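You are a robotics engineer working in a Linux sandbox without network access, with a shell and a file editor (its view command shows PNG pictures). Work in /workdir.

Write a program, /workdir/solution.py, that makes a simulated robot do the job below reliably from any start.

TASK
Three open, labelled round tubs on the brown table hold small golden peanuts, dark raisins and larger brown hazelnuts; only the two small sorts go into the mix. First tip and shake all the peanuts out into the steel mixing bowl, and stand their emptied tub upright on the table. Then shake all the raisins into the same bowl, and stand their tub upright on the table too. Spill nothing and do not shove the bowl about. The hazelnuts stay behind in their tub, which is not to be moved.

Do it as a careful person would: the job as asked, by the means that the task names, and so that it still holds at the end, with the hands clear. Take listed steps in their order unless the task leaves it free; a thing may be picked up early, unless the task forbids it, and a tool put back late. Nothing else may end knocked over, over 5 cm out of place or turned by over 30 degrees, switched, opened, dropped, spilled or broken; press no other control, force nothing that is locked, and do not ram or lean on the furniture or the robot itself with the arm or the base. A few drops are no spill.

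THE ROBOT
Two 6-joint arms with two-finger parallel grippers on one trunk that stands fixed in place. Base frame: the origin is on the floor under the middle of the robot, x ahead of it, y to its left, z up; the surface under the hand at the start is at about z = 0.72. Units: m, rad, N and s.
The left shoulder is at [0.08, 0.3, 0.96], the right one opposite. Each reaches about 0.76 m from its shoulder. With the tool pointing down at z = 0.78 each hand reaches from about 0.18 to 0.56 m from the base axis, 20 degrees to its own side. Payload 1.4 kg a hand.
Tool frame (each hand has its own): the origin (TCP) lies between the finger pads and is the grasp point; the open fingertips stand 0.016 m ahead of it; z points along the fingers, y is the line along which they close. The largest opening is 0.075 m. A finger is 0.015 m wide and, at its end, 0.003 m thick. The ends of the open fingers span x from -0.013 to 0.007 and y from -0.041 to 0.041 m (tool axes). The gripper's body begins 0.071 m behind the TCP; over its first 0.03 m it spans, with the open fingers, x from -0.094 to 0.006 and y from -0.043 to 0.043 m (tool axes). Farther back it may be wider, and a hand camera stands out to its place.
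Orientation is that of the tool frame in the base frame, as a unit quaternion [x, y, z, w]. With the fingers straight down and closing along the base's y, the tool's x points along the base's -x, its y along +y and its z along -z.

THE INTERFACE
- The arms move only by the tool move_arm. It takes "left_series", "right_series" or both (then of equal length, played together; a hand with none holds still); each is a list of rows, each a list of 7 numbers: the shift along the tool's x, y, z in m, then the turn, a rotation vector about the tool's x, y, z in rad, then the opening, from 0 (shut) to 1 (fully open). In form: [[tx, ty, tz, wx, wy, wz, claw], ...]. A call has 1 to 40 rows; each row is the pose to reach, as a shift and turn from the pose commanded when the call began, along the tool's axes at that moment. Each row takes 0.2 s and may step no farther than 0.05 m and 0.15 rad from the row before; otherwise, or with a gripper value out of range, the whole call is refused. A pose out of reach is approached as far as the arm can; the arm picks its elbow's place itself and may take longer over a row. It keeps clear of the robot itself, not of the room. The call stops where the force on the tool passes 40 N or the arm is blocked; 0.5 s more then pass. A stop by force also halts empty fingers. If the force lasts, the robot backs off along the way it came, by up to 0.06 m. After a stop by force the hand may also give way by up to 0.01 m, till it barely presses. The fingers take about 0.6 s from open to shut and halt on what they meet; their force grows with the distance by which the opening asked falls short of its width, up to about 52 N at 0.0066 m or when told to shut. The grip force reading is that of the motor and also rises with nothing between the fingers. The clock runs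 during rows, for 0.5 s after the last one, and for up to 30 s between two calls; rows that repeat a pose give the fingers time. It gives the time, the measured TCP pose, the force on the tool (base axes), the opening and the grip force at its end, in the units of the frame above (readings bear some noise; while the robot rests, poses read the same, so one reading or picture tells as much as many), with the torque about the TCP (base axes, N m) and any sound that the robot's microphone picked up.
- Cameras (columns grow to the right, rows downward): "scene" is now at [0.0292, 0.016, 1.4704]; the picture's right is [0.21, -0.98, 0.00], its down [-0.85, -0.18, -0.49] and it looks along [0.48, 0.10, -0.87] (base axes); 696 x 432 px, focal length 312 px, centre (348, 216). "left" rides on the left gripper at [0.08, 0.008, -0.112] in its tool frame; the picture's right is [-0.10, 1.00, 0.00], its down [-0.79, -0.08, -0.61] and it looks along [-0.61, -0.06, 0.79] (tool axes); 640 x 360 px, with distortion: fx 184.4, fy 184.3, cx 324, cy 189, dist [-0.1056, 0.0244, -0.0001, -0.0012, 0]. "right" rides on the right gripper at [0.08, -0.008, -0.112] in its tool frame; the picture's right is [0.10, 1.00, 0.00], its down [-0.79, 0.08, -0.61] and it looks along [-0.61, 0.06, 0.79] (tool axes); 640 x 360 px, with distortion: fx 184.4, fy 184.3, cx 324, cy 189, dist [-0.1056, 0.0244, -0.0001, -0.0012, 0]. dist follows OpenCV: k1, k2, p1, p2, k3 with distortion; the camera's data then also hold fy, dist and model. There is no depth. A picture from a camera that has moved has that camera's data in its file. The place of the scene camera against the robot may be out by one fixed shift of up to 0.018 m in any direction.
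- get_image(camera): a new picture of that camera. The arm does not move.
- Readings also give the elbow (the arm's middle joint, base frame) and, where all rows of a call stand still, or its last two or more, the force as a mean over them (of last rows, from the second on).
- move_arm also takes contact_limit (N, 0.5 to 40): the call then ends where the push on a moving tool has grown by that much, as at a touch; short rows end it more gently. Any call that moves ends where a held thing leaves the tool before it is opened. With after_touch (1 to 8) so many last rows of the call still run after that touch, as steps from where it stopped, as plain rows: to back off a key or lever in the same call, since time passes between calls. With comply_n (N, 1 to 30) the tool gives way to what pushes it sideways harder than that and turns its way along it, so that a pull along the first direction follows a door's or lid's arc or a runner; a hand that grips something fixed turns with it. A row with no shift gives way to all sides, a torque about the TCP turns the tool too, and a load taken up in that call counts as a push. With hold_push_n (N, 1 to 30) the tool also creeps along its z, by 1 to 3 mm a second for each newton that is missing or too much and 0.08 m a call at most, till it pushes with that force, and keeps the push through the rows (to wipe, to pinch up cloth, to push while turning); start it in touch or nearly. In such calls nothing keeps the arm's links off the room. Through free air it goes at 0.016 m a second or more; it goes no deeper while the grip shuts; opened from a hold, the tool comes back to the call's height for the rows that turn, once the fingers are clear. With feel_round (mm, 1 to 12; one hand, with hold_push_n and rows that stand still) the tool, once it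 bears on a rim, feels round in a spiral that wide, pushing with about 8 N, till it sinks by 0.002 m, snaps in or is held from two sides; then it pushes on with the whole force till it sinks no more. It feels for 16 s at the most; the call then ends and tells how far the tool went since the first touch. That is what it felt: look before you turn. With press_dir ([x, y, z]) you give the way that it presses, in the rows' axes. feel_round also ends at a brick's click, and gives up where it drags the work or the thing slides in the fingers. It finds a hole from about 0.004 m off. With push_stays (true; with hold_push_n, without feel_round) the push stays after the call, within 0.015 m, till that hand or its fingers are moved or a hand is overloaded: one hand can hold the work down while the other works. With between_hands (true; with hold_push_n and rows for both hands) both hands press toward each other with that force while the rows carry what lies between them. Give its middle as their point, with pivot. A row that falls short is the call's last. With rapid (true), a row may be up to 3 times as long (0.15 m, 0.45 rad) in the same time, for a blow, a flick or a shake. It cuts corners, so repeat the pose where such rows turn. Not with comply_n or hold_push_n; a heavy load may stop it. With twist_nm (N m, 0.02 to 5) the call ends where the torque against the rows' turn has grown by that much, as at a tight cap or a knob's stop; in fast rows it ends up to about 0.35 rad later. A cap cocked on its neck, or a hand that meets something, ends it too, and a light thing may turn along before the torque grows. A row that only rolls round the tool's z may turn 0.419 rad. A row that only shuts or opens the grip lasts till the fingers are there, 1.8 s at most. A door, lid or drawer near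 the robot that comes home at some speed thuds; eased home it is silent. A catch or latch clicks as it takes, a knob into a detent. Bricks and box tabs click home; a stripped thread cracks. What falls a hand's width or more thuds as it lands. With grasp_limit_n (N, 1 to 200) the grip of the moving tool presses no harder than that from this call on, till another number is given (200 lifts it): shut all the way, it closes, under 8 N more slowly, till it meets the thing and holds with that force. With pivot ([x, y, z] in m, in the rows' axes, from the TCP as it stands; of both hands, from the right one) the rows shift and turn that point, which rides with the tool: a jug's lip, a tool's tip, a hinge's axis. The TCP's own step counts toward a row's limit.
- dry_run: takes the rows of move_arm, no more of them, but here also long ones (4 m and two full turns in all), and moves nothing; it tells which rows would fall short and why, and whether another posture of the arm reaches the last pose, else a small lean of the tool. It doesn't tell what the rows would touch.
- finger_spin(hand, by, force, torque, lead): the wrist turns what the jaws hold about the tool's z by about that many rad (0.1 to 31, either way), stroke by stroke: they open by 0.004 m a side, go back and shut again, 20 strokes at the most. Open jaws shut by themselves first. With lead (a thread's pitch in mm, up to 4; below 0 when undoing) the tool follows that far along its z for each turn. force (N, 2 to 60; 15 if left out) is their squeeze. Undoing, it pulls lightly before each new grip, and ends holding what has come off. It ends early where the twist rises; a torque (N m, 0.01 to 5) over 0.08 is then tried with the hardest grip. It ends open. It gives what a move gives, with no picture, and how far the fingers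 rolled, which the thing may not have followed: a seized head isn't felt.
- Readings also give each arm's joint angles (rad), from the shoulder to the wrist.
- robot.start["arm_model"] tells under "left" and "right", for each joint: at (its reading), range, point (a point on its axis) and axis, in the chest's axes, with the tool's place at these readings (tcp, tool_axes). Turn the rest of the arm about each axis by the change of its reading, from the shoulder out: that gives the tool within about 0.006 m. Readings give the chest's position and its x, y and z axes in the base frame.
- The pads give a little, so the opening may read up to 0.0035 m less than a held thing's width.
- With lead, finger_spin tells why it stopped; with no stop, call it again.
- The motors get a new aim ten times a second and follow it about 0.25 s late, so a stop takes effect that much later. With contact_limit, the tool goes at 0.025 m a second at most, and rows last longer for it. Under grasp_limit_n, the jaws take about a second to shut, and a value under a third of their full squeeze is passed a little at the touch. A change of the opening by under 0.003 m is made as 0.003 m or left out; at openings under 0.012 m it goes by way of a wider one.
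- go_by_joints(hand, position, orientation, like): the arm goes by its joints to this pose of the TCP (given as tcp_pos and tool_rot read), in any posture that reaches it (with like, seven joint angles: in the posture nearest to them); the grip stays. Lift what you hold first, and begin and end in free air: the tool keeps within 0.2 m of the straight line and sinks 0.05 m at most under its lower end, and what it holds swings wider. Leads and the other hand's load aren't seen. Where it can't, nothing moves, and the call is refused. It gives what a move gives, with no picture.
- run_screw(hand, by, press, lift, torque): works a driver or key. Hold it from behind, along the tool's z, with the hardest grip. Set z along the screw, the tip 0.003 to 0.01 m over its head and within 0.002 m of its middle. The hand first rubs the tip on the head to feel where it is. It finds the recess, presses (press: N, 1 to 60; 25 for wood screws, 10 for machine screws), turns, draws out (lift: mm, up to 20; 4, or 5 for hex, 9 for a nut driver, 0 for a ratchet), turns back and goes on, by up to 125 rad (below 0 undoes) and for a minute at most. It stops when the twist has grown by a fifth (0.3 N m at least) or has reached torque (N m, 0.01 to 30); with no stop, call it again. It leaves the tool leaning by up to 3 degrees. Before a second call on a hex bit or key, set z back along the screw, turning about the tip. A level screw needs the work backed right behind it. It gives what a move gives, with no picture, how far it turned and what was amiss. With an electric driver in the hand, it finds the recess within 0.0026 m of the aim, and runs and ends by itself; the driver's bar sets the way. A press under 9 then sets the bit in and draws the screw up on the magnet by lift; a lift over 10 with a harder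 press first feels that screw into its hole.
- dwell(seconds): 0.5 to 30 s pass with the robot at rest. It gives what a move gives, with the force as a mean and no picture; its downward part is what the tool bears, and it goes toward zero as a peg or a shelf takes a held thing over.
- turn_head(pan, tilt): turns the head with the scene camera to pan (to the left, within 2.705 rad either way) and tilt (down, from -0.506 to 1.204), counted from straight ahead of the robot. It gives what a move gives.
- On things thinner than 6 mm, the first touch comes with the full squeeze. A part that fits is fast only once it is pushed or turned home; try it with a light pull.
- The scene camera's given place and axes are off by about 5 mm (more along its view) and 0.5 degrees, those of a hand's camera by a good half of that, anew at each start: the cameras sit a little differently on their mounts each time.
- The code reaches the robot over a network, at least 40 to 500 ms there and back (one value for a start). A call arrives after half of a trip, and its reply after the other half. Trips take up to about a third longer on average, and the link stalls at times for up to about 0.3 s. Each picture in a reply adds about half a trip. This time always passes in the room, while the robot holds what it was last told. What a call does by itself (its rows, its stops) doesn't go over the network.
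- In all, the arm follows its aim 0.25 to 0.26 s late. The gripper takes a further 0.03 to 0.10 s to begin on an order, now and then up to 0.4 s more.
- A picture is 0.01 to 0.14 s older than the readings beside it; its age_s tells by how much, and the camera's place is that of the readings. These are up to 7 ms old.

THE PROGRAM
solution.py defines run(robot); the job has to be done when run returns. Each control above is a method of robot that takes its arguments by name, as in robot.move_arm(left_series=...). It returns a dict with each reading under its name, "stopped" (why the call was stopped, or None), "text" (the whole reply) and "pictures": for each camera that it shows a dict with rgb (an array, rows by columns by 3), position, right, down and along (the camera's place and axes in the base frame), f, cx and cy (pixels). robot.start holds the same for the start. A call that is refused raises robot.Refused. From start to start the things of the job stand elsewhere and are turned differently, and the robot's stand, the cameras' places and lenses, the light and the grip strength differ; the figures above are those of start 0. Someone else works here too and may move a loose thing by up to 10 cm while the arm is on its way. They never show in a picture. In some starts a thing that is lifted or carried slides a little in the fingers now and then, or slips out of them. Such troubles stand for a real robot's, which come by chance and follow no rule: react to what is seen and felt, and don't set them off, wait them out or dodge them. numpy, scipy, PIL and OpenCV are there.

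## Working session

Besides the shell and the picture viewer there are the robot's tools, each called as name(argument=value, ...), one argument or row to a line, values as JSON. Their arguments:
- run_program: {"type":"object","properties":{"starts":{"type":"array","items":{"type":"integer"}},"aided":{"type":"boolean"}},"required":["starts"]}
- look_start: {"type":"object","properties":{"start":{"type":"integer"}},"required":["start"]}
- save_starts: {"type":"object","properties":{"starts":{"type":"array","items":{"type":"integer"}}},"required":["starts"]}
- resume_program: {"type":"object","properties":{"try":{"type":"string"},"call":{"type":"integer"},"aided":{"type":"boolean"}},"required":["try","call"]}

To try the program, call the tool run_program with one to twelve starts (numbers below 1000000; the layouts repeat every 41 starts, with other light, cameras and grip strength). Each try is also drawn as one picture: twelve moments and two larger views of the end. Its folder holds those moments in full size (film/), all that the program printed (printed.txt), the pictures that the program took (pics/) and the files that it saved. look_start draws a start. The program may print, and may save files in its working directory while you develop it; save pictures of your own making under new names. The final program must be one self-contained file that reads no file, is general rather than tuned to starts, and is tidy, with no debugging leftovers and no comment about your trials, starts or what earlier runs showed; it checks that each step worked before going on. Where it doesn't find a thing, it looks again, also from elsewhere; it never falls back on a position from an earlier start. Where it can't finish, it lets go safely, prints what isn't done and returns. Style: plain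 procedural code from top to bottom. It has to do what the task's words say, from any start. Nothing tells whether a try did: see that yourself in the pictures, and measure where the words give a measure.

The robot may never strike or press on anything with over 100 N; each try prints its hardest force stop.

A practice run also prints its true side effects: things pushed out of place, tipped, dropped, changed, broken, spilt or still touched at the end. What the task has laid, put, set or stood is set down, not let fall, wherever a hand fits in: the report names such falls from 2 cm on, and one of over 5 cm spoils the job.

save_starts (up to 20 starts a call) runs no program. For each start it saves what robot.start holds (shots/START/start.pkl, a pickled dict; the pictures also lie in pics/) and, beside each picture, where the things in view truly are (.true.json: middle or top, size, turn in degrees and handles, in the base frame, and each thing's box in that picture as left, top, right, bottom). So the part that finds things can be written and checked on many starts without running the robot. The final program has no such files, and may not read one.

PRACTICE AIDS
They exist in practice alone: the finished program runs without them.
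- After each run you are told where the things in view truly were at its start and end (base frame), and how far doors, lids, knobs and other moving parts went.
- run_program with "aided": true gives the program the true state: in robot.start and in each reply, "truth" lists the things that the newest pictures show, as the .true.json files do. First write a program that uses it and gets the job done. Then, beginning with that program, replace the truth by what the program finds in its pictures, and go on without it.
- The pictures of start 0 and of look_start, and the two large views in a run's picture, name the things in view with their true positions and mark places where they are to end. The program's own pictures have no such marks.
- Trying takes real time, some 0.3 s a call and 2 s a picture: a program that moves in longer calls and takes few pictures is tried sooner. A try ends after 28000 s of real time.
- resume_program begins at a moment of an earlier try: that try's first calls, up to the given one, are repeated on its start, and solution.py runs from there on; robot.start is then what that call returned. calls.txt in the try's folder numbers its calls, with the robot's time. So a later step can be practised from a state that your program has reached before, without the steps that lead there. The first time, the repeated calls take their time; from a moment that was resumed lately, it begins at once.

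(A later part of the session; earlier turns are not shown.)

```bash
cd /workdir; ls; ls dev; wc -l dev/p_*.py; cat dev/p_head.py dev/p_plan.py
```

```text
dev
dev_v1
pics
runs
shots
solution.py
start0
build.py
cands.pkl
e1.py
e2.py
e3.py
e4.py
kin.py
kin0.py
lib.py
m0.png
m1.png
m2.png
mont.py
nm.pkl
ov.py
p_dbg.py
p_do.py
p_head.py
p_plan.py
p_plan_old.py
p_see.py
rv.py
sc.py
sc2.py
show.py
t_a.py
t_bowl.py
t_depth.py
t_fit.py
t_lag.py
t_lim.py
t_nb.py
t_nm.py
t_nm2.py
t_nm3.py
t_plan.py
t_plan2.py
t_reach.py
t_sc.py
t_sc2.py
t_sc3.py
t_sc4.py
t_z.py
z.png
   24 dev/p_dbg.py
  413 dev/p_do.py
   21 dev/p_head.py
  370 dev/p_plan.py
  361 dev/p_plan_old.py
  242 dev/p_see.py
 1431 total
"""Pour the peanuts, then the raisins, into the steel bowl and stand both tubs upright again.

A tub is wider than the jaws, so it is pinched by its wall. A pose is a pair (position, rotation
matrix) in the base frame; a path is the same pair with one leading axis.
"""
import re

import cv2
import numpy as np
from scipy.optimize import linear_sum_assignment
from scipy.spatial.transform import Rotation

DEG = np.pi / 180
UP = np.array([0.0, 0.0, 1.0])
SIDE = {"left": 1, "right": -1}

TABLE_Z = 0.72
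TUB_R, TUB_FOOT_R, TUB_H = 0.053, 0.046, 0.088
BOWL_R, BOWL_FOOT_R, BOWL_H = 0.099, 0.041, 0.1
TUB_Z, BOWL_Z = TABLE_Z + TUB_H, TABLE_Z + BOWL_H
TAPER = np.arctan2(TUB_R - TUB_FOOT_R, TUB_H)

# ---------------------------------------------------------------- geometry


def turn(axis, angle):
    """Rotation matrices about the x, y or z axis (0, 1, 2) for an array of angles."""
    angle = np.asarray(angle, float)
    i, j = (axis + 1) % 3, (axis + 2) % 3
    R = np.zeros(angle.shape + (3, 3))
    R[..., axis, axis] = 1
    R[..., i, i] = R[..., j, j] = np.cos(angle)
    R[..., j, i] = np.sin(angle)
    R[..., i, j] = -np.sin(angle)
    return R


def rot(vector):
    vector = np.asarray(vector, float)
    return Rotation.from_rotvec(vector.reshape(-1, 3)).as_matrix().reshape(vector.shape + (3,))


def rotvec(R):
    return Rotation.from_matrix(R.reshape(-1, 3, 3)).as_rotvec().reshape(R.shape[:-1])


def apply(R, v):
    return (R @ np.asarray(v, float)[..., None])[..., 0]


def inverse(R):
    return np.swapaxes(R, -1, -2)


def unit(v):
    return v / np.maximum(np.linalg.norm(v, axis=-1, keepdims=True), 1e-9)


def ring(radius, z, count):
    a = np.arange(count) * 2 * np.pi / count
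    return np.stack([radius * np.cos(a), radius * np.sin(a), np.full(count, z)], -1)


def at_height(xy, z):
    xy = np.asarray(xy, float)
    return np.concatenate([xy[..., :2], np.full(xy.shape[:-1] + (1,), z)], -1)


def between(a, b, count):
    """The straight path from pose a to pose b, both included."""
    s = np.linspace(0, 1, count)[:, None]
    return a[0] + s * (b[0] - a[0]), a[1] @ rot(s * rotvec(a[1].T @ b[1]))


def through(poses, count):
    parts = [between(a, b, count) for a, b in zip(poses, poses[1:])]
    return np.concatenate([p for p, _ in parts]), np.concatenate([R for _, R in parts])


def apart(a, b):
    """The distance and the angle between two poses."""
    return np.linalg.norm(b[0] - a[0]), np.linalg.norm(rotvec(a[1].T @ b[1]))


def in_steps(poses, step, swing):
    """The way from the first pose through the others, in steps of at most step (m) and swing (rad)."""
    steps = []
    for a, b in zip(poses, poses[1:]):
        distance, angle = apart(a, b)
        steps += list(zip(*between(a, b, int(max(distance / step, angle / swing)) + 2)))[1:]
    return steps


def raised(pose, by):
    return pose[0] + UP * by, pose[1]


# ---------------------------------------------------------------- the arms and what is in their way

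UPPER_ARM, FOREARM, FOREARM_BEND = 0.264, np.hypot(0.245, 0.06), np.arctan2(0.06, 0.245)
FULL_SPAN = 0.514
JOINT_LOW = np.array([-1.7, -1.5, 0.0, -1.53, -1.48, -2.05])
JOINT_HIGH = np.array([1.7, 2.0, 3.0, 1.53, 1.48, 2.05])
# Balls that cover the hand, in the tool frame: x, y, z, radius. The first six are the fingers.
HAND_BALLS = np.array([
    [-0.003, 0.028, 0.005, 0.012], [-0.003, -0.028, 0.005, 0.012],
    [-0.012, 0.034, -0.028, 0.02], [-0.012, -0.034, -0.028, 0.02],
    [-0.015, 0.042, -0.058, 0.024], [-0.015, -0.042, -0.058, 0.024],
    [-0.06, 0.03, -0.066, 0.03], [-0.06, -0.03, -0.066, 0.03], [-0.025, 0, -0.085, 0.032],
    [-0.044, 0, -0.12, 0.034], [-0.044, 0, -0.166, 0.04],
    [0.035, 0, -0.125, 0.014], [0.084, 0, -0.119, 0.023]])
ARM_RADII = np.array([0.045, 0.045, 0.045, 0.045])
TUB_POINTS = np.concatenate([ring(TUB_R, 0, 12), ring((TUB_R + TUB_FOOT_R) / 2, -TUB_H / 2, 12),
                             ring(TUB_FOOT_R, -TUB_H, 12)])
CARRY_Z = BOWL_Z + 0.05


def shoulder(hand):
    return np.array([0.06, 0.3 * SIDE[hand], 0.96])


def park_pose(hand):
    s = SIDE[hand]
    return np.array([0.28, 0.45 * s, 1.07]), turn(2, s * 34 * DEG) @ turn(1, 130 * DEG)


def posture(hand, p, R):
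    """Inverse kinematics: joint angles, room left in the joints (rad), and points along the arm."""
    x, z = R[..., 0], R[..., 2]
    wrist = p - 0.1663 * z - 0.044 * x
    d = wrist - shoulder(hand)
    yaw = np.arctan2(d[..., 1], d[..., 0])
    out = np.stack([np.cos(yaw), np.sin(yaw), 0 * yaw], -1)
    pitch = np.arctan2(-z[..., 2], (z * out).sum(-1))
    swing = np.arcsin(np.clip(np.cross(out, z)[..., 2], -1, 1))
    back = np.sin(pitch)[..., None] * out + np.cos(pitch)[..., None] * UP
    roll = np.arctan2((x * np.cross(back, z)).sum(-1), -(x * back).sum(-1))
    r = np.hypot(d[..., 0], d[..., 1]) - 0.02 - 0.074 * np.cos(pitch)
    h = d[..., 2] + 0.074 * np.sin(pitch)
    span = np.hypot(r, h)
    rise = np.arccos(np.clip((UPPER_ARM**2 + span**2 - FOREARM**2) / (2 * UPPER_ARM * span), -1, 1))
    bend = np.arccos(np.clip((span**2 - UPPER_ARM**2 - FOREARM**2) / (2 * UPPER_ARM * FOREARM), -1, 1))
    lean = np.pi / 2 - np.arctan2(h, r) - rise
    elbow = bend + FOREARM_BEND
    q = np.stack([yaw, lean, elbow, pitch - lean - elbow + np.pi / 2, swing, roll], -1)
    room = np.minimum(np.minimum(q - JOINT_LOW, JOINT_HIGH - q).min(-1), 7 * (FULL_SPAN - span))
    root = shoulder(hand) + 0.02 * out
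    knuckle = root + r[..., None] * out + h[..., None] * UP
    crook = root + UPPER_ARM * (np.sin(lean)[..., None] * out + np.cos(lean)[..., None] * UP)
    points = np.stack([wrist + 0.07 * back, knuckle, 0.7 * knuckle + 0.3 * crook,
                       0.4 * knuckle + 0.6 * crook], -2)
    return q, room, points


def arm_balls(hand, p, R):
    """Joint angles, joint room, and the centres and radii of balls that cover hand and forearm."""
    q, room, points = posture(hand, p, R)
    centres = p[..., None, :] + HAND_BALLS[:, :3] @ inverse(R)
    return q, room, np.concatenate([centres, points], -2), np.concatenate([HAND_BALLS[:, 3], ARM_RADII])


def tub_points(p, R, hold):
    """Points on a held tub. hold is the pose of the middle of its rim in the tool frame."""
    return p[..., None, :] + (hold[0] + TUB_POINTS @ hold[1].T) @ inverse(R)


def obstacles(world, but=None):
    """The bowl and the tubs as upright cylinders: x, y, radius, top."""
    return np.array([[*xy, BOWL_R, BOWL_Z] if name == "bowl" else [*xy, TUB_R + 0.002, TUB_Z]
                     for name, xy in world.items() if name != but])


def clearance(hand, points, radii, things):
    """Least distance from balls to the cylinders, the robot's deck and the parked other hand."""
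    best = np.full(points.shape[:-1], 1.0)
    for x, y, radius, top in things:
        aside = np.hypot(points[..., 0] - x, points[..., 1] - y) - radius
        above = points[..., 2] - top
        best = np.minimum(best, np.hypot(np.maximum(aside, 0), np.maximum(above, 0))
                          + np.minimum(np.maximum(aside, above), 0))
    deck = np.abs(points - [0, 0, 0.85]) - [0.155, 0.435, 0.02]
    best = np.minimum(best, np.linalg.norm(np.maximum(deck, 0), axis=-1) + np.minimum(deck.max(-1), 0))
    for centre, radius in (([0.06, 0.3, 0.92], 0.06), ([0.06, -0.3, 0.92], 0.06),
                           ([0.21, -0.4 * SIDE[hand], 1.13], 0.14)):
        best = np.minimum(best, np.linalg.norm(points - centre, axis=-1) - radius)
    return (best - radii).min(-1)


def strain(room, clear):
    """Cost of passing near a joint's end or near an obstacle; infinite where it is too near."""
    cost = 3 * np.exp(-np.maximum(room, 0) / 0.06) + 4 * np.exp(-np.maximum(clear, 0) / 0.012)
    return np.where((room > 0) & (clear > 0), cost + 500 * np.maximum(0.009 - clear, 0), np.inf)


def path_strain(hand, path, things, hold=None):
    """The worst strain along paths (last leading axis), with a tub in the hand or without."""
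    q, room, centres, radii = arm_balls(hand, *path)
    clear = np.minimum(clearance(hand, centres, radii, things),
                       (centres[..., 2] - radii).min(-1) - TABLE_Z - 0.002)
    if hold is not None:
        clear = np.minimum(clear, clearance(hand, tub_points(*path, hold), -0.004, things))
    smooth = np.abs(np.diff(q, axis=-2)).max(axis=(-1, -2), initial=0) < 0.8
    return np.where(smooth, strain(room.min(-1), clear.min(-1)), np.inf)


# ---------------------------------------------------------------- planning

PINCH_DEPTH = 0.024
POUR_SLANTS, CARRY_SLANTS = np.array([44, 49, 54]) * DEG, np.array([0, 18, 32]) * DEG
TIPS = np.array([0, 8, 16, 24, 30, 36, 42, 48]) * DEG
REGRASP_COST = 5.0


def pinch(side, slant, tip=0.0):
    """Tool pose in the frame of a tub's rim, for a pinch of the wall at y = side * TUB_R.

    slant leans the fingers along the wall, toward +x. tip leans them across it, toward the middle,
    which reaches farther; the tub then tilts by as much while the fingers close, and its rim sinks.
    """
    ahead = 0.5 * (PINCH_DEPTH * np.tan(slant) + 0.007 / np.cos(slant) - 0.016 * np.sin(slant)) - 0.007
    across = side * (TUB_R - 0.0035 - 0.003 * np.sin(slant))
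    depth = PINCH_DEPTH + 0.04 * (1 - np.cos(tip))
    return np.stack(np.broadcast_arrays(ahead, across, -depth), -1), turn(0, -side * (TAPER + tip)) @ turn(1, np.pi - slant)


def flip(pose):
    """The tub's pose in the tool frame from the tool's pose in the tub's frame, or the other way."""
    return -pose[1].T @ pose[0], pose[1].T


def on_tub(xy, heading, grip):
    """Tool pose for a pinch of a standing tub whose rim frame is turned by heading."""
    F = turn(2, heading)
    return at_height(xy, TUB_Z) + apply(F, grip[0]), F @ grip[1]


def approach(pose):
    """The poses to look from and to hover at before the fingers go down over the wall."""
    p, R = pose
    flat = R[..., 2] * [1, 1, 0]
    nod = np.minimum(0.45 * np.arccos(-R[..., 2, 2]), 22 * DEG)
    look = p + UP * 0.108 - unit(flat) * (0.02 + 0.12 * (flat * flat).sum(-1, keepdims=True))
    return (look, rot(np.cross(UP, unit(flat)) * nod[..., None]) @ R), raised(pose, 0.06)


def approach_strain(hand, pose, things):
    look, hover = approach(pose)
    path = np.stack([look[0], hover[0], pose[0]], -2), np.stack([look[1], hover[1], pose[1]], -3)
    return path_strain(hand, path, things)


def pour_poses(frames, hold, bowl):
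    """Tool poses that keep a tub's lowest lip just short of the bowl's middle, low over its rim."""
    axis = frames[..., 2]
    toward = unit(axis * [1, 1, 0] + 0.1 * axis[..., -1:, :] * [1, 1, 0] * np.maximum(axis[..., 2:], 0))
    cos, sin = axis[..., 2:], np.linalg.norm(axis[..., :2], axis=-1, keepdims=True)
    lip = at_height(bowl, BOWL_Z + 0.028) - 0.012 * toward + UP * (TUB_H + 0.02) * np.maximum(cos, 0)
    R = frames @ hold[1].T
    return lip - TUB_R * (cos * toward - sin * UP) - apply(R, hold[0]), R, lip


def pour_strain(hand, frames, hold, world, name):
    p, R, lip = pour_poses(frames, hold, world["bowl"])
    cost = path_strain(hand, (p, R), obstacles(world, name), hold)
    _, _, centres, radii = arm_balls(hand, p, R)
    offset = centres - lip[..., None, :]
    offset[..., 2] = np.maximum(offset[..., 2], 0)
    stream = (np.linalg.norm(offset, axis=-1) - radii).min(-1)
    pinch_low = frames[..., 2, 1] * np.sign(flip(hold)[0][1]) < 0.1
    flowing = frames[..., 2, 2] < np.cos(65 * DEG)
    return np.where((flowing & ((stream < 0.04) | pinch_low)).any(-1), np.inf, cost)


def plan_pours(hand, hold, world, name, start=None):
    """Ways to pour, best first: the cost, and the tub's frames from upright, or from start, to mouth down."""
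    way, lip, tilt = np.meshgrid(np.arange(0, 360, 10) * DEG, np.arange(-80, 81, 16) * DEG,
                                 np.arange(108, 133, 6) * DEG, indexing="ij")
    ends = (turn(2, way) @ turn(1, tilt) @ turn(2, -lip)).reshape(-1, 3, 3)
    shortfall = ((132 * DEG - tilt.ravel()) / (12 * DEG)) ** 2
    end_cost = pour_strain(hand, ends[:, None], hold, world, name) + shortfall
    order = [i for i in np.argsort(end_cost)[:24 if start is None else 300] if np.isfinite(end_cost[i])]
    if not order:
        return []
    reach = world["bowl"] - shoulder(hand)[:2]
    upright = turn(2, np.arctan2(reach[1], reach[0]) + np.arange(-60, 61, 15) * DEG)
    starts = upright[:, None] if start is None else start[None, None]
    spin = rotvec(ends[order] @ inverse(starts))
    frames = rot(spin[:, :, None] * np.linspace(0, 1, 14)[:, None]) @ starts[:, :, None]
    cost = (pour_strain(hand, frames, hold, world, name) + shortfall[order]
            + 0.3 * np.linalg.norm(spin, axis=-1) - 0.6)
    cost[frames[..., 2, 2].argmin(-1) < 12] = np.inf
    pours = [(cost[i, j], rot(spin[i, j] * np.linspace(0, 1, 61)[:, None]) @ starts[i, 0])
             for i, j in enumerate(cost.argmin(1)) if np.isfinite(cost[i, j])]
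    return sorted(pours, key=lambda pour: pour[0])


def plan_carry(hand, low, high, hold, things):
    """Cost and poses of the way from a tub on the table (tool pose low) up and across to tool pose high."""
    home = unit((shoulder(hand) - low[0]) * [1, 1, 0])
    foot = tub_points(*low, hold)[:, 2].min()
    first = max(TABLE_Z + 0.035 - foot, 0.01)
    best = np.inf, None
    for shift in (0.0, 0.025, 0.05, 0.08, -0.03, -0.06):
        for early in (0.0, 0.4):
            poses = [(low[0] + UP * first + home * shift * early, low[1]),
                     (low[0] + UP * max(CARRY_Z - foot, first) + home * shift, low[1]), high]
            cost = path_strain(hand, through(poses, 8), things, hold) + 3 * abs(shift) + 0.02 * early
            if cost < best[0]:
                best = cost, poses
    return best


def plan_carry_and_pour(hand, low, hold, world, name, pours):
    """The best of pours, counting the way there from tool pose low: cost, frames and the poses of that way."""
    best = np.inf, None, None
    for cost, frames in pours:
        p, R, _ = pour_poses(frames, hold, world["bowl"])
        carry_cost, poses = plan_carry(hand, low, (p[0], R[0]), hold, obstacles(world, name))
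        if cost + 0.5 * carry_cost < best[0]:
            best = cost + 0.5 * carry_cost, frames, poses
    return best


def pour_table(world, name):
    """For each hand, side of the tub and slant of the fingers: the ways to pour."""
    return [(hand, side, slant, plan_pours(hand, flip(pinch(side, slant)), world, name) if slant in POUR_SLANTS else [])
            for hand in SIDE for side in (1, -1) for slant in (*POUR_SLANTS, *CARRY_SLANTS)]


def plan_pick(table, world, name):
    """The best pinch of a tub: one that allows a pour, else one to bring it nearer. None if there is none."""
    things = obstacles(world, name)
    headings = np.arange(0, 360, 4) * DEG
    options = []
    for hand, side, slant, pours in table:
        poses = on_tub(world[name], headings[:, None] + 0 * TIPS, pinch(side, slant, TIPS))
        own = approach_strain(hand, poses, things) + (TIPS / (35 * DEG)) ** 2
        for i, j in zip(*np.unravel_index(np.argsort(own, axis=None)[:3], own.shape)):
            options.append((own[i, j] + (pours[0][0] if pours else REGRASP_COST), own[i, j], pours,
                            {"hand": hand, "side": side, "slant": slant, "heading": headings[i], "tip": TIPS[j]}))
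    best = None
    for least, own, pours, pick in sorted(options, key=lambda option: option[0])[:30]:
        if least >= (best["cost"] if best else np.inf):
            break
        hold = flip(pinch(pick["side"], pick["slant"]))
        rest, _, _ = plan_carry_and_pour(pick["hand"], pick_pose(pick, world[name]), hold, world, name, pours[:2])
        pick["cost"] = own + min(rest, REGRASP_COST)
        if not best or pick["cost"] < best["cost"]:
            best = pick
    return best


def pick_pose(pick, xy, z=TUB_Z):
    p, R = on_tub(xy, pick["heading"], pinch(pick["side"], pick["slant"], pick["tip"]))
    return p + UP * (z - TUB_Z), R


def plan_place(hand, high, hold, world, name, spots, next_name):
    """Where to stand a held tub: the place, and the tool's poses from high down to it. None if nowhere.

    spots holds x, y and a cost for each bare place. The tub called next_name has to stay easy to take.
    """
    things = obstacles(world, name)
    gaps = (np.linalg.norm(spots[:, None, :2] - things[:, :2], axis=-1) - things[:, 2] - TUB_R).min(1)
    spots, gaps = spots[gaps > 0.02], gaps[gaps > 0.02]
    if not len(spots):
        return None
    reach = spots[:, :2] - shoulder(hand)[:2]
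    headings = np.arctan2(reach[:, 1], reach[:, 0])[:, None] + np.arange(-96, 97, 12) * DEG
    p, R = on_tub(spots[:, None, :2], headings, flip(hold))
    cost = approach_strain(hand, (p, R), things) + 0.1 * np.linalg.norm(rotvec(R @ high[1].T), axis=-1)
    cost += (spots[:, 2] + 2 * np.exp(-(gaps - 0.02) / 0.015)
             + 1.5 * np.linalg.norm(spots[:, :2] - world[name], axis=-1))[:, None]
    table = pour_table({**world, name: np.array([9.0, 9.0])}, next_name) if next_name else None
    best, tried = None, []
    for i in np.argsort(cost.min(1)):
        j = cost[i].argmin()
        if len(tried) == (16 if next_name == name else 8) or not np.isfinite(cost[i, j]):
            break
        if any(np.linalg.norm(spots[i, :2] - other) < 0.05 for other in tried):
            continue
        tried.append(spots[i, :2])
        low = p[i, j], R[i, j]
        carry_cost, poses = plan_carry(hand, low, high, hold, things)
        total = cost[i, j] + 0.5 * carry_cost
        if next_name and np.isfinite(total):
            pick = plan_pick(table, {**world, name: spots[i, :2]}, next_name)
            total += pick["cost"] if pick else 20
        if total < (best["cost"] if best else np.inf):
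            best = {"cost": total, "xy": spots[i, :2], "heading": headings[i, j], "poses": poses[1::-1]}
    return best
```

```bash
cd /workdir; cat dev/p_do.py dev/p_dbg.py
```

```text
# ---------------------------------------------------------------- moving

FULL_GAP, PINCH_GAP = 0.075, 0.064


class Hitch(Exception):
    """A step has not worked."""


def pose_of(bot, hand):
    reading = bot["reading"]
    return np.array(reading[hand + "_tcp_pos"]), Rotation.from_quat(reading[hand + "_tool_rot"]).as_matrix()


def holds_wall(bot, hand):
    return bot["gap"][hand] == 0 and 0.0015 < bot["reading"][hand + "_finger_gap"] < 0.02


def play(bot, hand, poses, gaps):
    """Send one row for each pose, and return the number of the row at which the call ended.

    The rows count from the tool as it is read, not as it was commanded, which takes up its sag.
    """
    p0, R0 = pose_of(bot, hand)
    rows = np.array([[*R0.T @ (p - p0), *rotvec(R0.T @ R), gap / FULL_GAP] for (p, R), gap in zip(poses, gaps)])
    bot["reading"] = bot["robot"].move_arm(**{hand + "_series": rows.tolist()})
    note(bot, "move", hand=hand, goal=poses[-1])  #DBG
    remarks = [str(value) for key, value in bot["reading"].items() if key == "stopped" or "out of reach" in key]
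    row = re.search(r"row (\d+)", " ".join(remarks))
    return int(row[1]) if row else len(rows)


def glide(bot, hand, poses, step=0.02, swing=0.08):
    """Go straight from pose to pose, passing over what is out of reach."""
    ahead = in_steps([pose_of(bot, hand), *poses], step, swing)
    while ahead:
        lead = in_steps([pose_of(bot, hand), ahead[0]], 0.048, 0.12)[:-1]
        rows = (lead + ahead)[:40]
        ahead = ahead[max(play(bot, hand, rows, [bot["gap"][hand]] * len(rows)) - len(lead), 1):]
        stop = bot["reading"]["stopped"]
        if bot["gap"][hand] == 0 and not holds_wall(bot, hand):
            raise Hitch("the tub is not in the fingers")
        if stop and "left the tool" not in stop:
            raise Hitch(stop)


def reach(bot, hand, poses, step, within):
    """Glide, and ask again for the last pose where the soft joints have missed it."""
    glide(bot, hand, poses, step)
    for _ in range(3):
        now = pose_of(bot, hand)
        miss = poses[-1][0] - now[0]
        q, _, points = posture(hand, *now)
        if q[2] < 0.85:
            # A small correction along an arm that is nearly stretched would throw the hand up or down.
            along = unit(points[1] - shoulder(hand))
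            miss -= along * (miss @ along)
        if np.linalg.norm(miss) > within:
            glide(bot, hand, [(now[0] + miss, poses[-1][1])], 0.01)
    if apart(pose_of(bot, hand), poses[-1])[0] > within + 0.012:
        raise Hitch("the arm does not get where it is sent")


def swing_to(bot, hand, pose):
    """Go by the joints to a pose high over the table."""
    try:
        bot["reading"] = bot["robot"].go_by_joints(hand=hand, position=pose[0].tolist(),
                                                   orientation=Rotation.from_matrix(pose[1]).as_quat().tolist())
        note(bot, "joints", hand=hand, goal=pose)  #DBG
    except bot["robot"].Refused:
        print("REFUSED joints")  #DBG
        glide(bot, hand, [pose], 0.03, 0.12)
    if bot["reading"]["stopped"]:
        raise Hitch(bot["reading"]["stopped"])


def set_gap(bot, hand, gap):
    """Open or shut the fingers slowly, so that they don't fling the tub."""
    bot["gap"][hand] = gap
    for _ in range(4):
        now = bot["reading"][hand + "_finger_gap"]
        gaps = np.linspace(min(now, FULL_GAP), gap, max(int(abs(gap - now) / 0.0032), 1) + 1)[1:]
        gaps = [*gaps, gap]
        play(bot, hand, [pose_of(bot, hand)] * len(gaps), gaps)
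        if not bot["reading"]["stopped"]:
            break


def park(bot, hand):
    """Lift the empty hand clear of the table and take it out of the scene camera's view."""
    if bot["gap"][hand] == 0:
        set_gap(bot, hand, PINCH_GAP)
    p, R = pose_of(bot, hand)
    if np.linalg.norm(p - park_pose(hand)[0]) < 0.05:
        return
    if p[2] < 0.95:
        inward = unit((shoulder(hand) - p) * [1, 1, 0]) * (np.linalg.norm(shoulder(hand) - p) > 0.55)
        way = [approach((p, R))[1]] if p[2] < BOWL_Z + 0.02 else []
        glide(bot, hand, [*way, (at_height(p + 0.04 * inward, 0.97), R)], 0.03)
    swing_to(bot, hand, park_pose(hand))


# ---------------------------------------------------------------- looking

TUBS = ("peanuts", "raisins", "hazelnuts")
VIEWS = (("scene", 0.0, 0.95), ("scene", 0.35, 0.8), ("scene", -0.35, 1.1), ("left", 0, 0), ("right", 0, 0))


def snap(bot, camera):
    """A picture, and the part of it that the hand which carries the camera fills."""
    reply = bot["robot"].get_image(camera=camera)
    note(bot, bot.get("tag"), reply=reply, camera=camera)  #DBG
    picture = reply["pictures"][camera]
    if camera == "scene":
        return {**picture, "position": picture["position"] + at_height(bot["shift"], 0)}, None
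    return picture, hand_mask(picture, pose_of(bot, camera), bot["reading"][camera + "_finger_gap"])


def survey(bot):
    """Park the hands and find the bowl and the tubs, from more views if need be. Returns the names found."""
    for hand in SIDE:
        park(bot, hand)
    found = {}
    bot["tag"] = "survey"  #DBG
    for camera, pan, tilt in VIEWS:
        if camera == "scene":
            bot["reading"] = bot["robot"].turn_head(pan=pan, tilt=tilt)
        else:
            swing_to(bot, camera, (np.array([0.34, 0.2 * SIDE[camera], 0.99]), turn(1, 160 * DEG)))
        picture, hidden = snap(bot, camera)
        if camera != "scene":
            park(bot, camera)
        elif not pan:
            bot["overview"] = picture
        for name, xy in find_things(picture, TUBS, bot["world"], bot["poured"], hidden).items():
            if name not in found and all(np.linalg.norm(xy - other) > 0.09 for other in found.values()):
                found[name] = xy
        if len(found) == 1 + len(TUBS):
            break
    print("  survey", camera, pan, {k[:3]: v.round(2).tolist() for k, v in found.items()}) if pan or len(found) < 4 else 0  #DBG
    bot["world"].update(found)
    return set(found)


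def watch(bot, but):
    """Follow what has been moved, as far as the scene camera sees past the arm. Returns the names moved."""
    world = bot["world"]
    bot["tag"] = "watch"  #DBG
    found = find_things(snap(bot, "scene")[0], [name for name in TUBS if name in world and name != but],
                        world, bot["poured"])
    moved = {name: xy for name, xy in found.items() if 0.025 < np.linalg.norm(xy - world[name]) < 0.15}
    print("  MOVED", {k: (v - world[k]).round(3).tolist() for k, v in moved.items()}) if moved else 0  #DBG
    world.update(moved)
    return set(moved)


def correct_scene(bot, error):
    """Take up the scene camera's error of place, as a hand camera has measured it from near."""
    bot["shift"] = bot["shift"] + error
    bot["world"].update({name: xy + error for name, xy in bot["world"].items()})
    bot["overview"]["position"] = bot["overview"]["position"] + at_height(error, 0)


def see_tub(bot, hand, guess, doubt, least):
    """The middle of the rim of a standing tub near guess, seen by the hand's camera."""
    picture, hidden = snap(bot, hand)
    centre, axis, score = fit(picture, edge_maps(picture, 5, hidden), "tub", guess, UP, doubt, 3 * DEG)
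    bot["log"][-1].update(guess=(guess, UP), seen=(centre, axis, score))  #DBG
    if score < least:
        raise Hitch("the tub is not where it was seen")
    return centre


def see_hold(bot, hand):
    """Measure anew how the tub lies in the fingers. Returns the picture and its edge maps."""
    picture, hidden = snap(bot, hand)
    maps = edge_maps(picture, 5, hidden)
    p, R = pose_of(bot, hand)
    in_tool = {**picture, "position": R.T @ (picture["position"] - p),
               **{way: R.T @ picture[way] for way in ("right", "down", "along")}}
    centre, frame = bot["hold"]
    side = np.sign(centre[1])
    # The wall runs through the jaws, so the tub is free only to slide along them and turn between them.
    guess = np.array([centre[0], side * (TUB_R - 0.004), centre[2]]), unit(frame[:, 2] * [1, 0, 1] + [0, side * TAPER, 0])
    centre, z, score = fit(in_tool, maps, "tub", *guess, np.array([0.008, 0.003, 0.008]), np.array([2, 7]) * DEG)
    bot["log"][-1].update(guess=(p + R @ guess[0], R @ guess[1]), seen=(p + R @ centre, R @ z, score))  #DBG
    x = unit(np.cross([0, 1, 0], z))
    bot["hold"] = centre, np.stack([x, np.cross(z, x), z], -1)
    return picture, maps


def hold_is_poor(bot, hand):
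    """Whether the fingers have only the brim. The more of the curved wall they have, the wider they stand."""
    return 3 * bot["reading"][hand + "_finger_gap"] - flip(bot["hold"])[0][2] < 0.023


# ---------------------------------------------------------------- the steps of the job


def go_and_look(bot, name):
    """Bring a hand near a tub and measure its place. Returns the pinch to make and the middle of its rim."""
    world = bot["world"]
    table = pour_table(world, name)
    aim = world[name]
    pick = plan_pick(table, world, name)
    if not pick:
        aim = aim - [0.03, 0]
        pick = plan_pick(table, {**world, name: aim}, name)
    if not pick:
        raise Hitch("no hand reaches the tub")
    hand = pick["hand"]
    look, _ = approach(pick_pose(pick, aim))
    swing_to(bot, hand, (look[0] + UP * 0.08 + 0.03 * unit(shoulder(hand) - look[0]), look[1]))
    bot["gap"][hand] = PINCH_GAP
    glide(bot, hand, [look])
    if watch(bot, name):
        raise Hitch("something has been moved")
    bot["tag"] = "look"  #DBG
    centre = see_tub(bot, hand, at_height(world[name], TUB_Z), 0.018, 0.42)
    error = centre[:2] - world[name]
    if np.linalg.norm(error) > 0.025:
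        # Either the tub has been moved or the scene camera is off. A second survey tells which.
        before = world[name]
        if name in survey(bot) and np.linalg.norm(world[name] - before) < 0.012:
            correct_scene(bot, error)
        print("  error", error.round(3), "now", (world[name] - centre[:2]).round(3), "shift", bot["shift"].round(3))  #DBG
        raise Hitch("the tub is not where it was seen")
    correct_scene(bot, error)
    pick = plan_pick([row for row in table if row[:3] == (hand, pick["side"], pick["slant"])], world, name)
    if not pick:
        raise Hitch("the hand does not reach the tub")
    print(name, hand, pick["side"], *(f"{k} {pick[k] / DEG:.0f}" for k in ("slant", "tip", "heading")), f"{pick['cost']:.1f}")  #DBG
    return pick, centre


def take(bot, name):
    """Pinch a tub's wall and lift it off the table. Returns the hand."""
    pick, centre = go_and_look(bot, name)
    hand = pick["hand"]
    reach(bot, hand, approach(pick_pose(pick, centre, centre[2])), 0.015, 0.003)
    bot["tag"] = "hover"  #DBG
    centre = see_tub(bot, hand, centre, 0.006, 0.26)
    reach(bot, hand, [pick_pose(pick, centre, centre[2])], 0.015, 0.003)
    bot["tag"] = "in"; see_tub(bot, hand, centre, 0.006, 0)  #DBG
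    p, R = pose_of(bot, hand)
    bot["taken"] = name, (p, R)
    bot["hold"] = flip(pinch(pick["side"], pick["slant"]))
    set_gap(bot, hand, 0.0)
    bot["tag"] = "shut"; snap(bot, hand)  #DBG
    if not holds_wall(bot, hand):
        raise Hitch("the fingers have missed the tub's wall")
    reach(bot, hand, [(p + UP * 0.025 + 0.01 * unit(shoulder(hand) - p), R)], 0.008, 0.01)
    bot["tag"] = "lift"  #DBG
    see_hold(bot, hand)
    if hold_is_poor(bot, hand):
        raise Hitch("the fingers hold only the brim")
    return hand


def carry_to_bowl(bot, hand, name):
    """Bring the tub upright over the bowl. Returns the frames of the pour, or None if this hold allows none."""
    for _ in range(3):
        pours = plan_pours(hand, bot["hold"], bot["world"], name)
        _, frames, poses = plan_carry_and_pour(hand, pose_of(bot, hand), bot["hold"], bot["world"], name, pours)
        if poses is None:
            break
        reach(bot, hand, poses[:2], 0.015, 0.008)
        glide(bot, hand, poses[2:])
        if "bowl" not in watch(bot, name):
            return frames
    return None


def pour(bot, hand, name, frames):
    """Tip the tub and shake it out over the bowl, then bring it upright. False if the pour was not begun."""
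    world = bot["world"]
    trail = list(zip(*pour_poses(frames, bot["hold"], world["bowl"])[:2]))[:np.argmax(frames[:, 2, 2] < np.cos(48 * DEG))]
    try:
        glide(bot, hand, trail[::2] + trail[-1:])
        bot["tag"] = "half"  #DBG
        picture, maps = see_hold(bot, hand)
        bowl, _, score = fit(picture, maps, "bowl", at_height(world["bowl"], BOWL_Z), UP,
                             np.array([0.02, 0.02, 0.006]), 3 * DEG)
        bot["log"][-1].update(bowl=(bowl, score, world["bowl"]))  #DBG
        if score > 0.38:
            world["bowl"] = bowl[:2]
        elif score < 0.3 or np.linalg.norm(bowl[:2] - world["bowl"]) > 0.03:
            print("  bowl not seen", score)  #DBG
            return False
        pours = plan_pours(hand, bot["hold"], world, name, pose_of(bot, hand)[1] @ bot["hold"][1])
        if not pours or hold_is_poor(bot, hand):
            print("  no pour from half", len(pours))  #DBG
            return False
        frames = pours[0][1][::2]
        p, R, _ = pour_poses(frames, bot["hold"], world["bowl"])
        trail += list(zip(p, R))
        bot["poured"].add(name)
        shake = np.where(np.arange(len(p)) % 2, -0.03, 0.012) * (frames[:, 2, 2] < np.cos(95 * DEG))
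        glide(bot, hand, list(zip(p + shake[:, None] * frames[:, :, 2], R)), 0.048)
        bot["tag"] = "tipped"; snap(bot, hand)  #DBG
        glide(bot, hand, trail[-1:])
        p, R = pose_of(bot, hand)
        glide(bot, hand, [(p + by * frames[-1, :, 2], R) for by in [-0.032, 0.012] * 7 + [-0.015]], 0.048)
        bot["tag"] = "shaken"; snap(bot, hand)  #DBG
        return True
    finally:
        now = np.argmin([apart(pose_of(bot, hand), pose)[1] for pose in trail])
        glide(bot, hand, [raised(pose, 0.012) for pose in trail[max(now - 3, 0)::-3] + trail[:1]], 0.03, 0.12)


def lower_and_release(bot, hand, pose):
    """Lower the tub till the table stops it, which should be at pose, then open and draw the hand away."""
    p, R = pose
    glide(bot, hand, [raised(pose, 0.02)], 0.008)
    stalls = 0
    for _ in range(10):
        before = pose_of(bot, hand)[0][2]
        glide(bot, hand, [(at_height(p, before - 0.008), R)], 0.004)
        now = pose_of(bot, hand)[0][2]
        bot["tag"] = "lower"; snap(bot, hand)  #DBG
        stalls = stalls + 1 if before - now < 0.003 else 0
        if stalls >= (1 if now < p[2] + 0.004 else 2) or now < p[2] - 0.025:
            break
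    if now > p[2] + 0.03:
        raise Hitch("the tub does not come down to the table")
    set_gap(bot, hand, PINCH_GAP)
    bot["tag"] = "open"; snap(bot, hand)  #DBG
    look, hover = approach(pose)
    glide(bot, hand, [hover, look], 0.015)
    bot["tag"] = "left"; snap(bot, hand)  #DBG


def put_down(bot, hand, name, next_name):
    """Stand the held tub on a bare part of the table. Returns whether it was seen to be empty."""
    world = bot["world"]
    bot["tag"] = "back"  #DBG
    see_hold(bot, hand)
    p, R = pose_of(bot, hand)
    foot = tub_points(p, R, bot["hold"])[:, 2].min()
    high = (p, R) if foot > BOWL_Z else (p + UP * (CARRY_Z - foot) + 0.04 * unit(shoulder(hand) - p), R)
    place = plan_place(hand, high, bot["hold"], world, name, bare_spots(bot["overview"], world, name), next_name)
    if not place:
        raise Hitch("there is no free place for the tub")
    print("  place", place["xy"].round(2), f"{place['cost']:.1f}")  #DBG
    glide(bot, hand, [high, place["poses"][0]])
    glide(bot, hand, [raised(place["poses"][1], 0.005)])
    bot["tag"] = "down"  #DBG
    picture, _ = see_hold(bot, hand)
    lower_and_release(bot, hand, on_tub(place["xy"], place["heading"], flip(bot["hold"])))
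    world[name] = place["xy"]
    return True


def put_back(bot, hand):
    """After a hitch, stand a tub that is still held where it was taken up."""
    name, (p, R) = bot["taken"]
    home = unit((shoulder(hand) - p) * [1, 1, 0])
    # A tub that tilted in the pinch has swung its foot outward; the hand makes up for that where it has room.
    for nearer in np.linspace(0.07 * abs(R[2, 1]), 0, 5):
        if clearance(hand, *arm_balls(hand, p + nearer * home, R)[2:], obstacles(bot["world"], name)) > 0.012:
            break
    now = pose_of(bot, hand)
    if np.linalg.norm((now[0] - p)[:2]) > 0.04:
        height = max(now[0][2], CARRY_Z + TUB_H)
        glide(bot, hand, [(at_height(now[0], height), now[1]), (at_height(p + 0.05 * home, height), R)])
    lower_and_release(bot, hand, (p + nearer * home, R))


def empty_tub(bot, name, next_name):
    """One go at a tub: find it, take it, pour it out and stand it down. Returns whether it is empty."""
    missing = {"bowl", name} - survey(bot)
    if missing:
        raise Hitch("not found: " + ", ".join(sorted(missing)))
    hand = take(bot, name)
    frames = carry_to_bowl(bot, hand, name)
    poured = frames is not None and pour(bot, hand, name, frames)
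    return put_down(bot, hand, name, next_name if poured else name) and poured


def let_go(bot):
    """Stand down what a hand still holds, and take the hands away from the table."""
    for hand in SIDE:
        for _ in range(2):
            try:
                if holds_wall(bot, hand):
                    put_back(bot, hand)
                park(bot, hand)
                break
            except (Hitch, bot["robot"].Refused) as why:
                print(f"The {hand} hand could not be cleared at once: {why}")


def run(robot):
    bot = {"robot": robot, "reading": robot.start, "gap": {hand: FULL_GAP for hand in SIDE},
           "world": {}, "poured": set(), "shift": np.zeros(2)}
    bot["log"] = []  #DBG
    ATEXIT.append(bot)  #DBG
    left = ["peanuts", "raisins"]
    for _ in range(10):
        try:
            if left and empty_tub(bot, left[0], left[1] if left[1:] else None):
                left.pop(0)
            if not left:
                for name in sorted({"bowl", *TUBS} - survey(bot)):
                    print(f"Not seen standing at the end: {name}")
                return
        except (Hitch, robot.Refused) as why:
            print(f"Starting over: {why}")
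            let_go(bot)
    let_go(bot)
    print("Not done:", ", ".join(f"emptying the tub of {name}" for name in left) or "the last look over the table")


ATEXIT = []


def note(bot, tag, reply=None, **more):
    r = bot["reading"]
    entry = {"tag": tag, "reading": {k: v for k, v in r.items() if k not in ("pictures", "arm_model")}, **more}
    if reply:
        entry.update(picture=reply["pictures"][more["camera"]], truth=reply.get("truth"))
    elif r.get("stopped"):
        print("  STOPPED", r["t"], str(r["stopped"])[:70])
    bot["log"].append(entry)


_run = run


def run(robot):
    import pickle
    try:
        _run(robot)
    finally:
        pickle.dump(ATEXIT[-1]["log"], open("log.pkl", "wb"))
```

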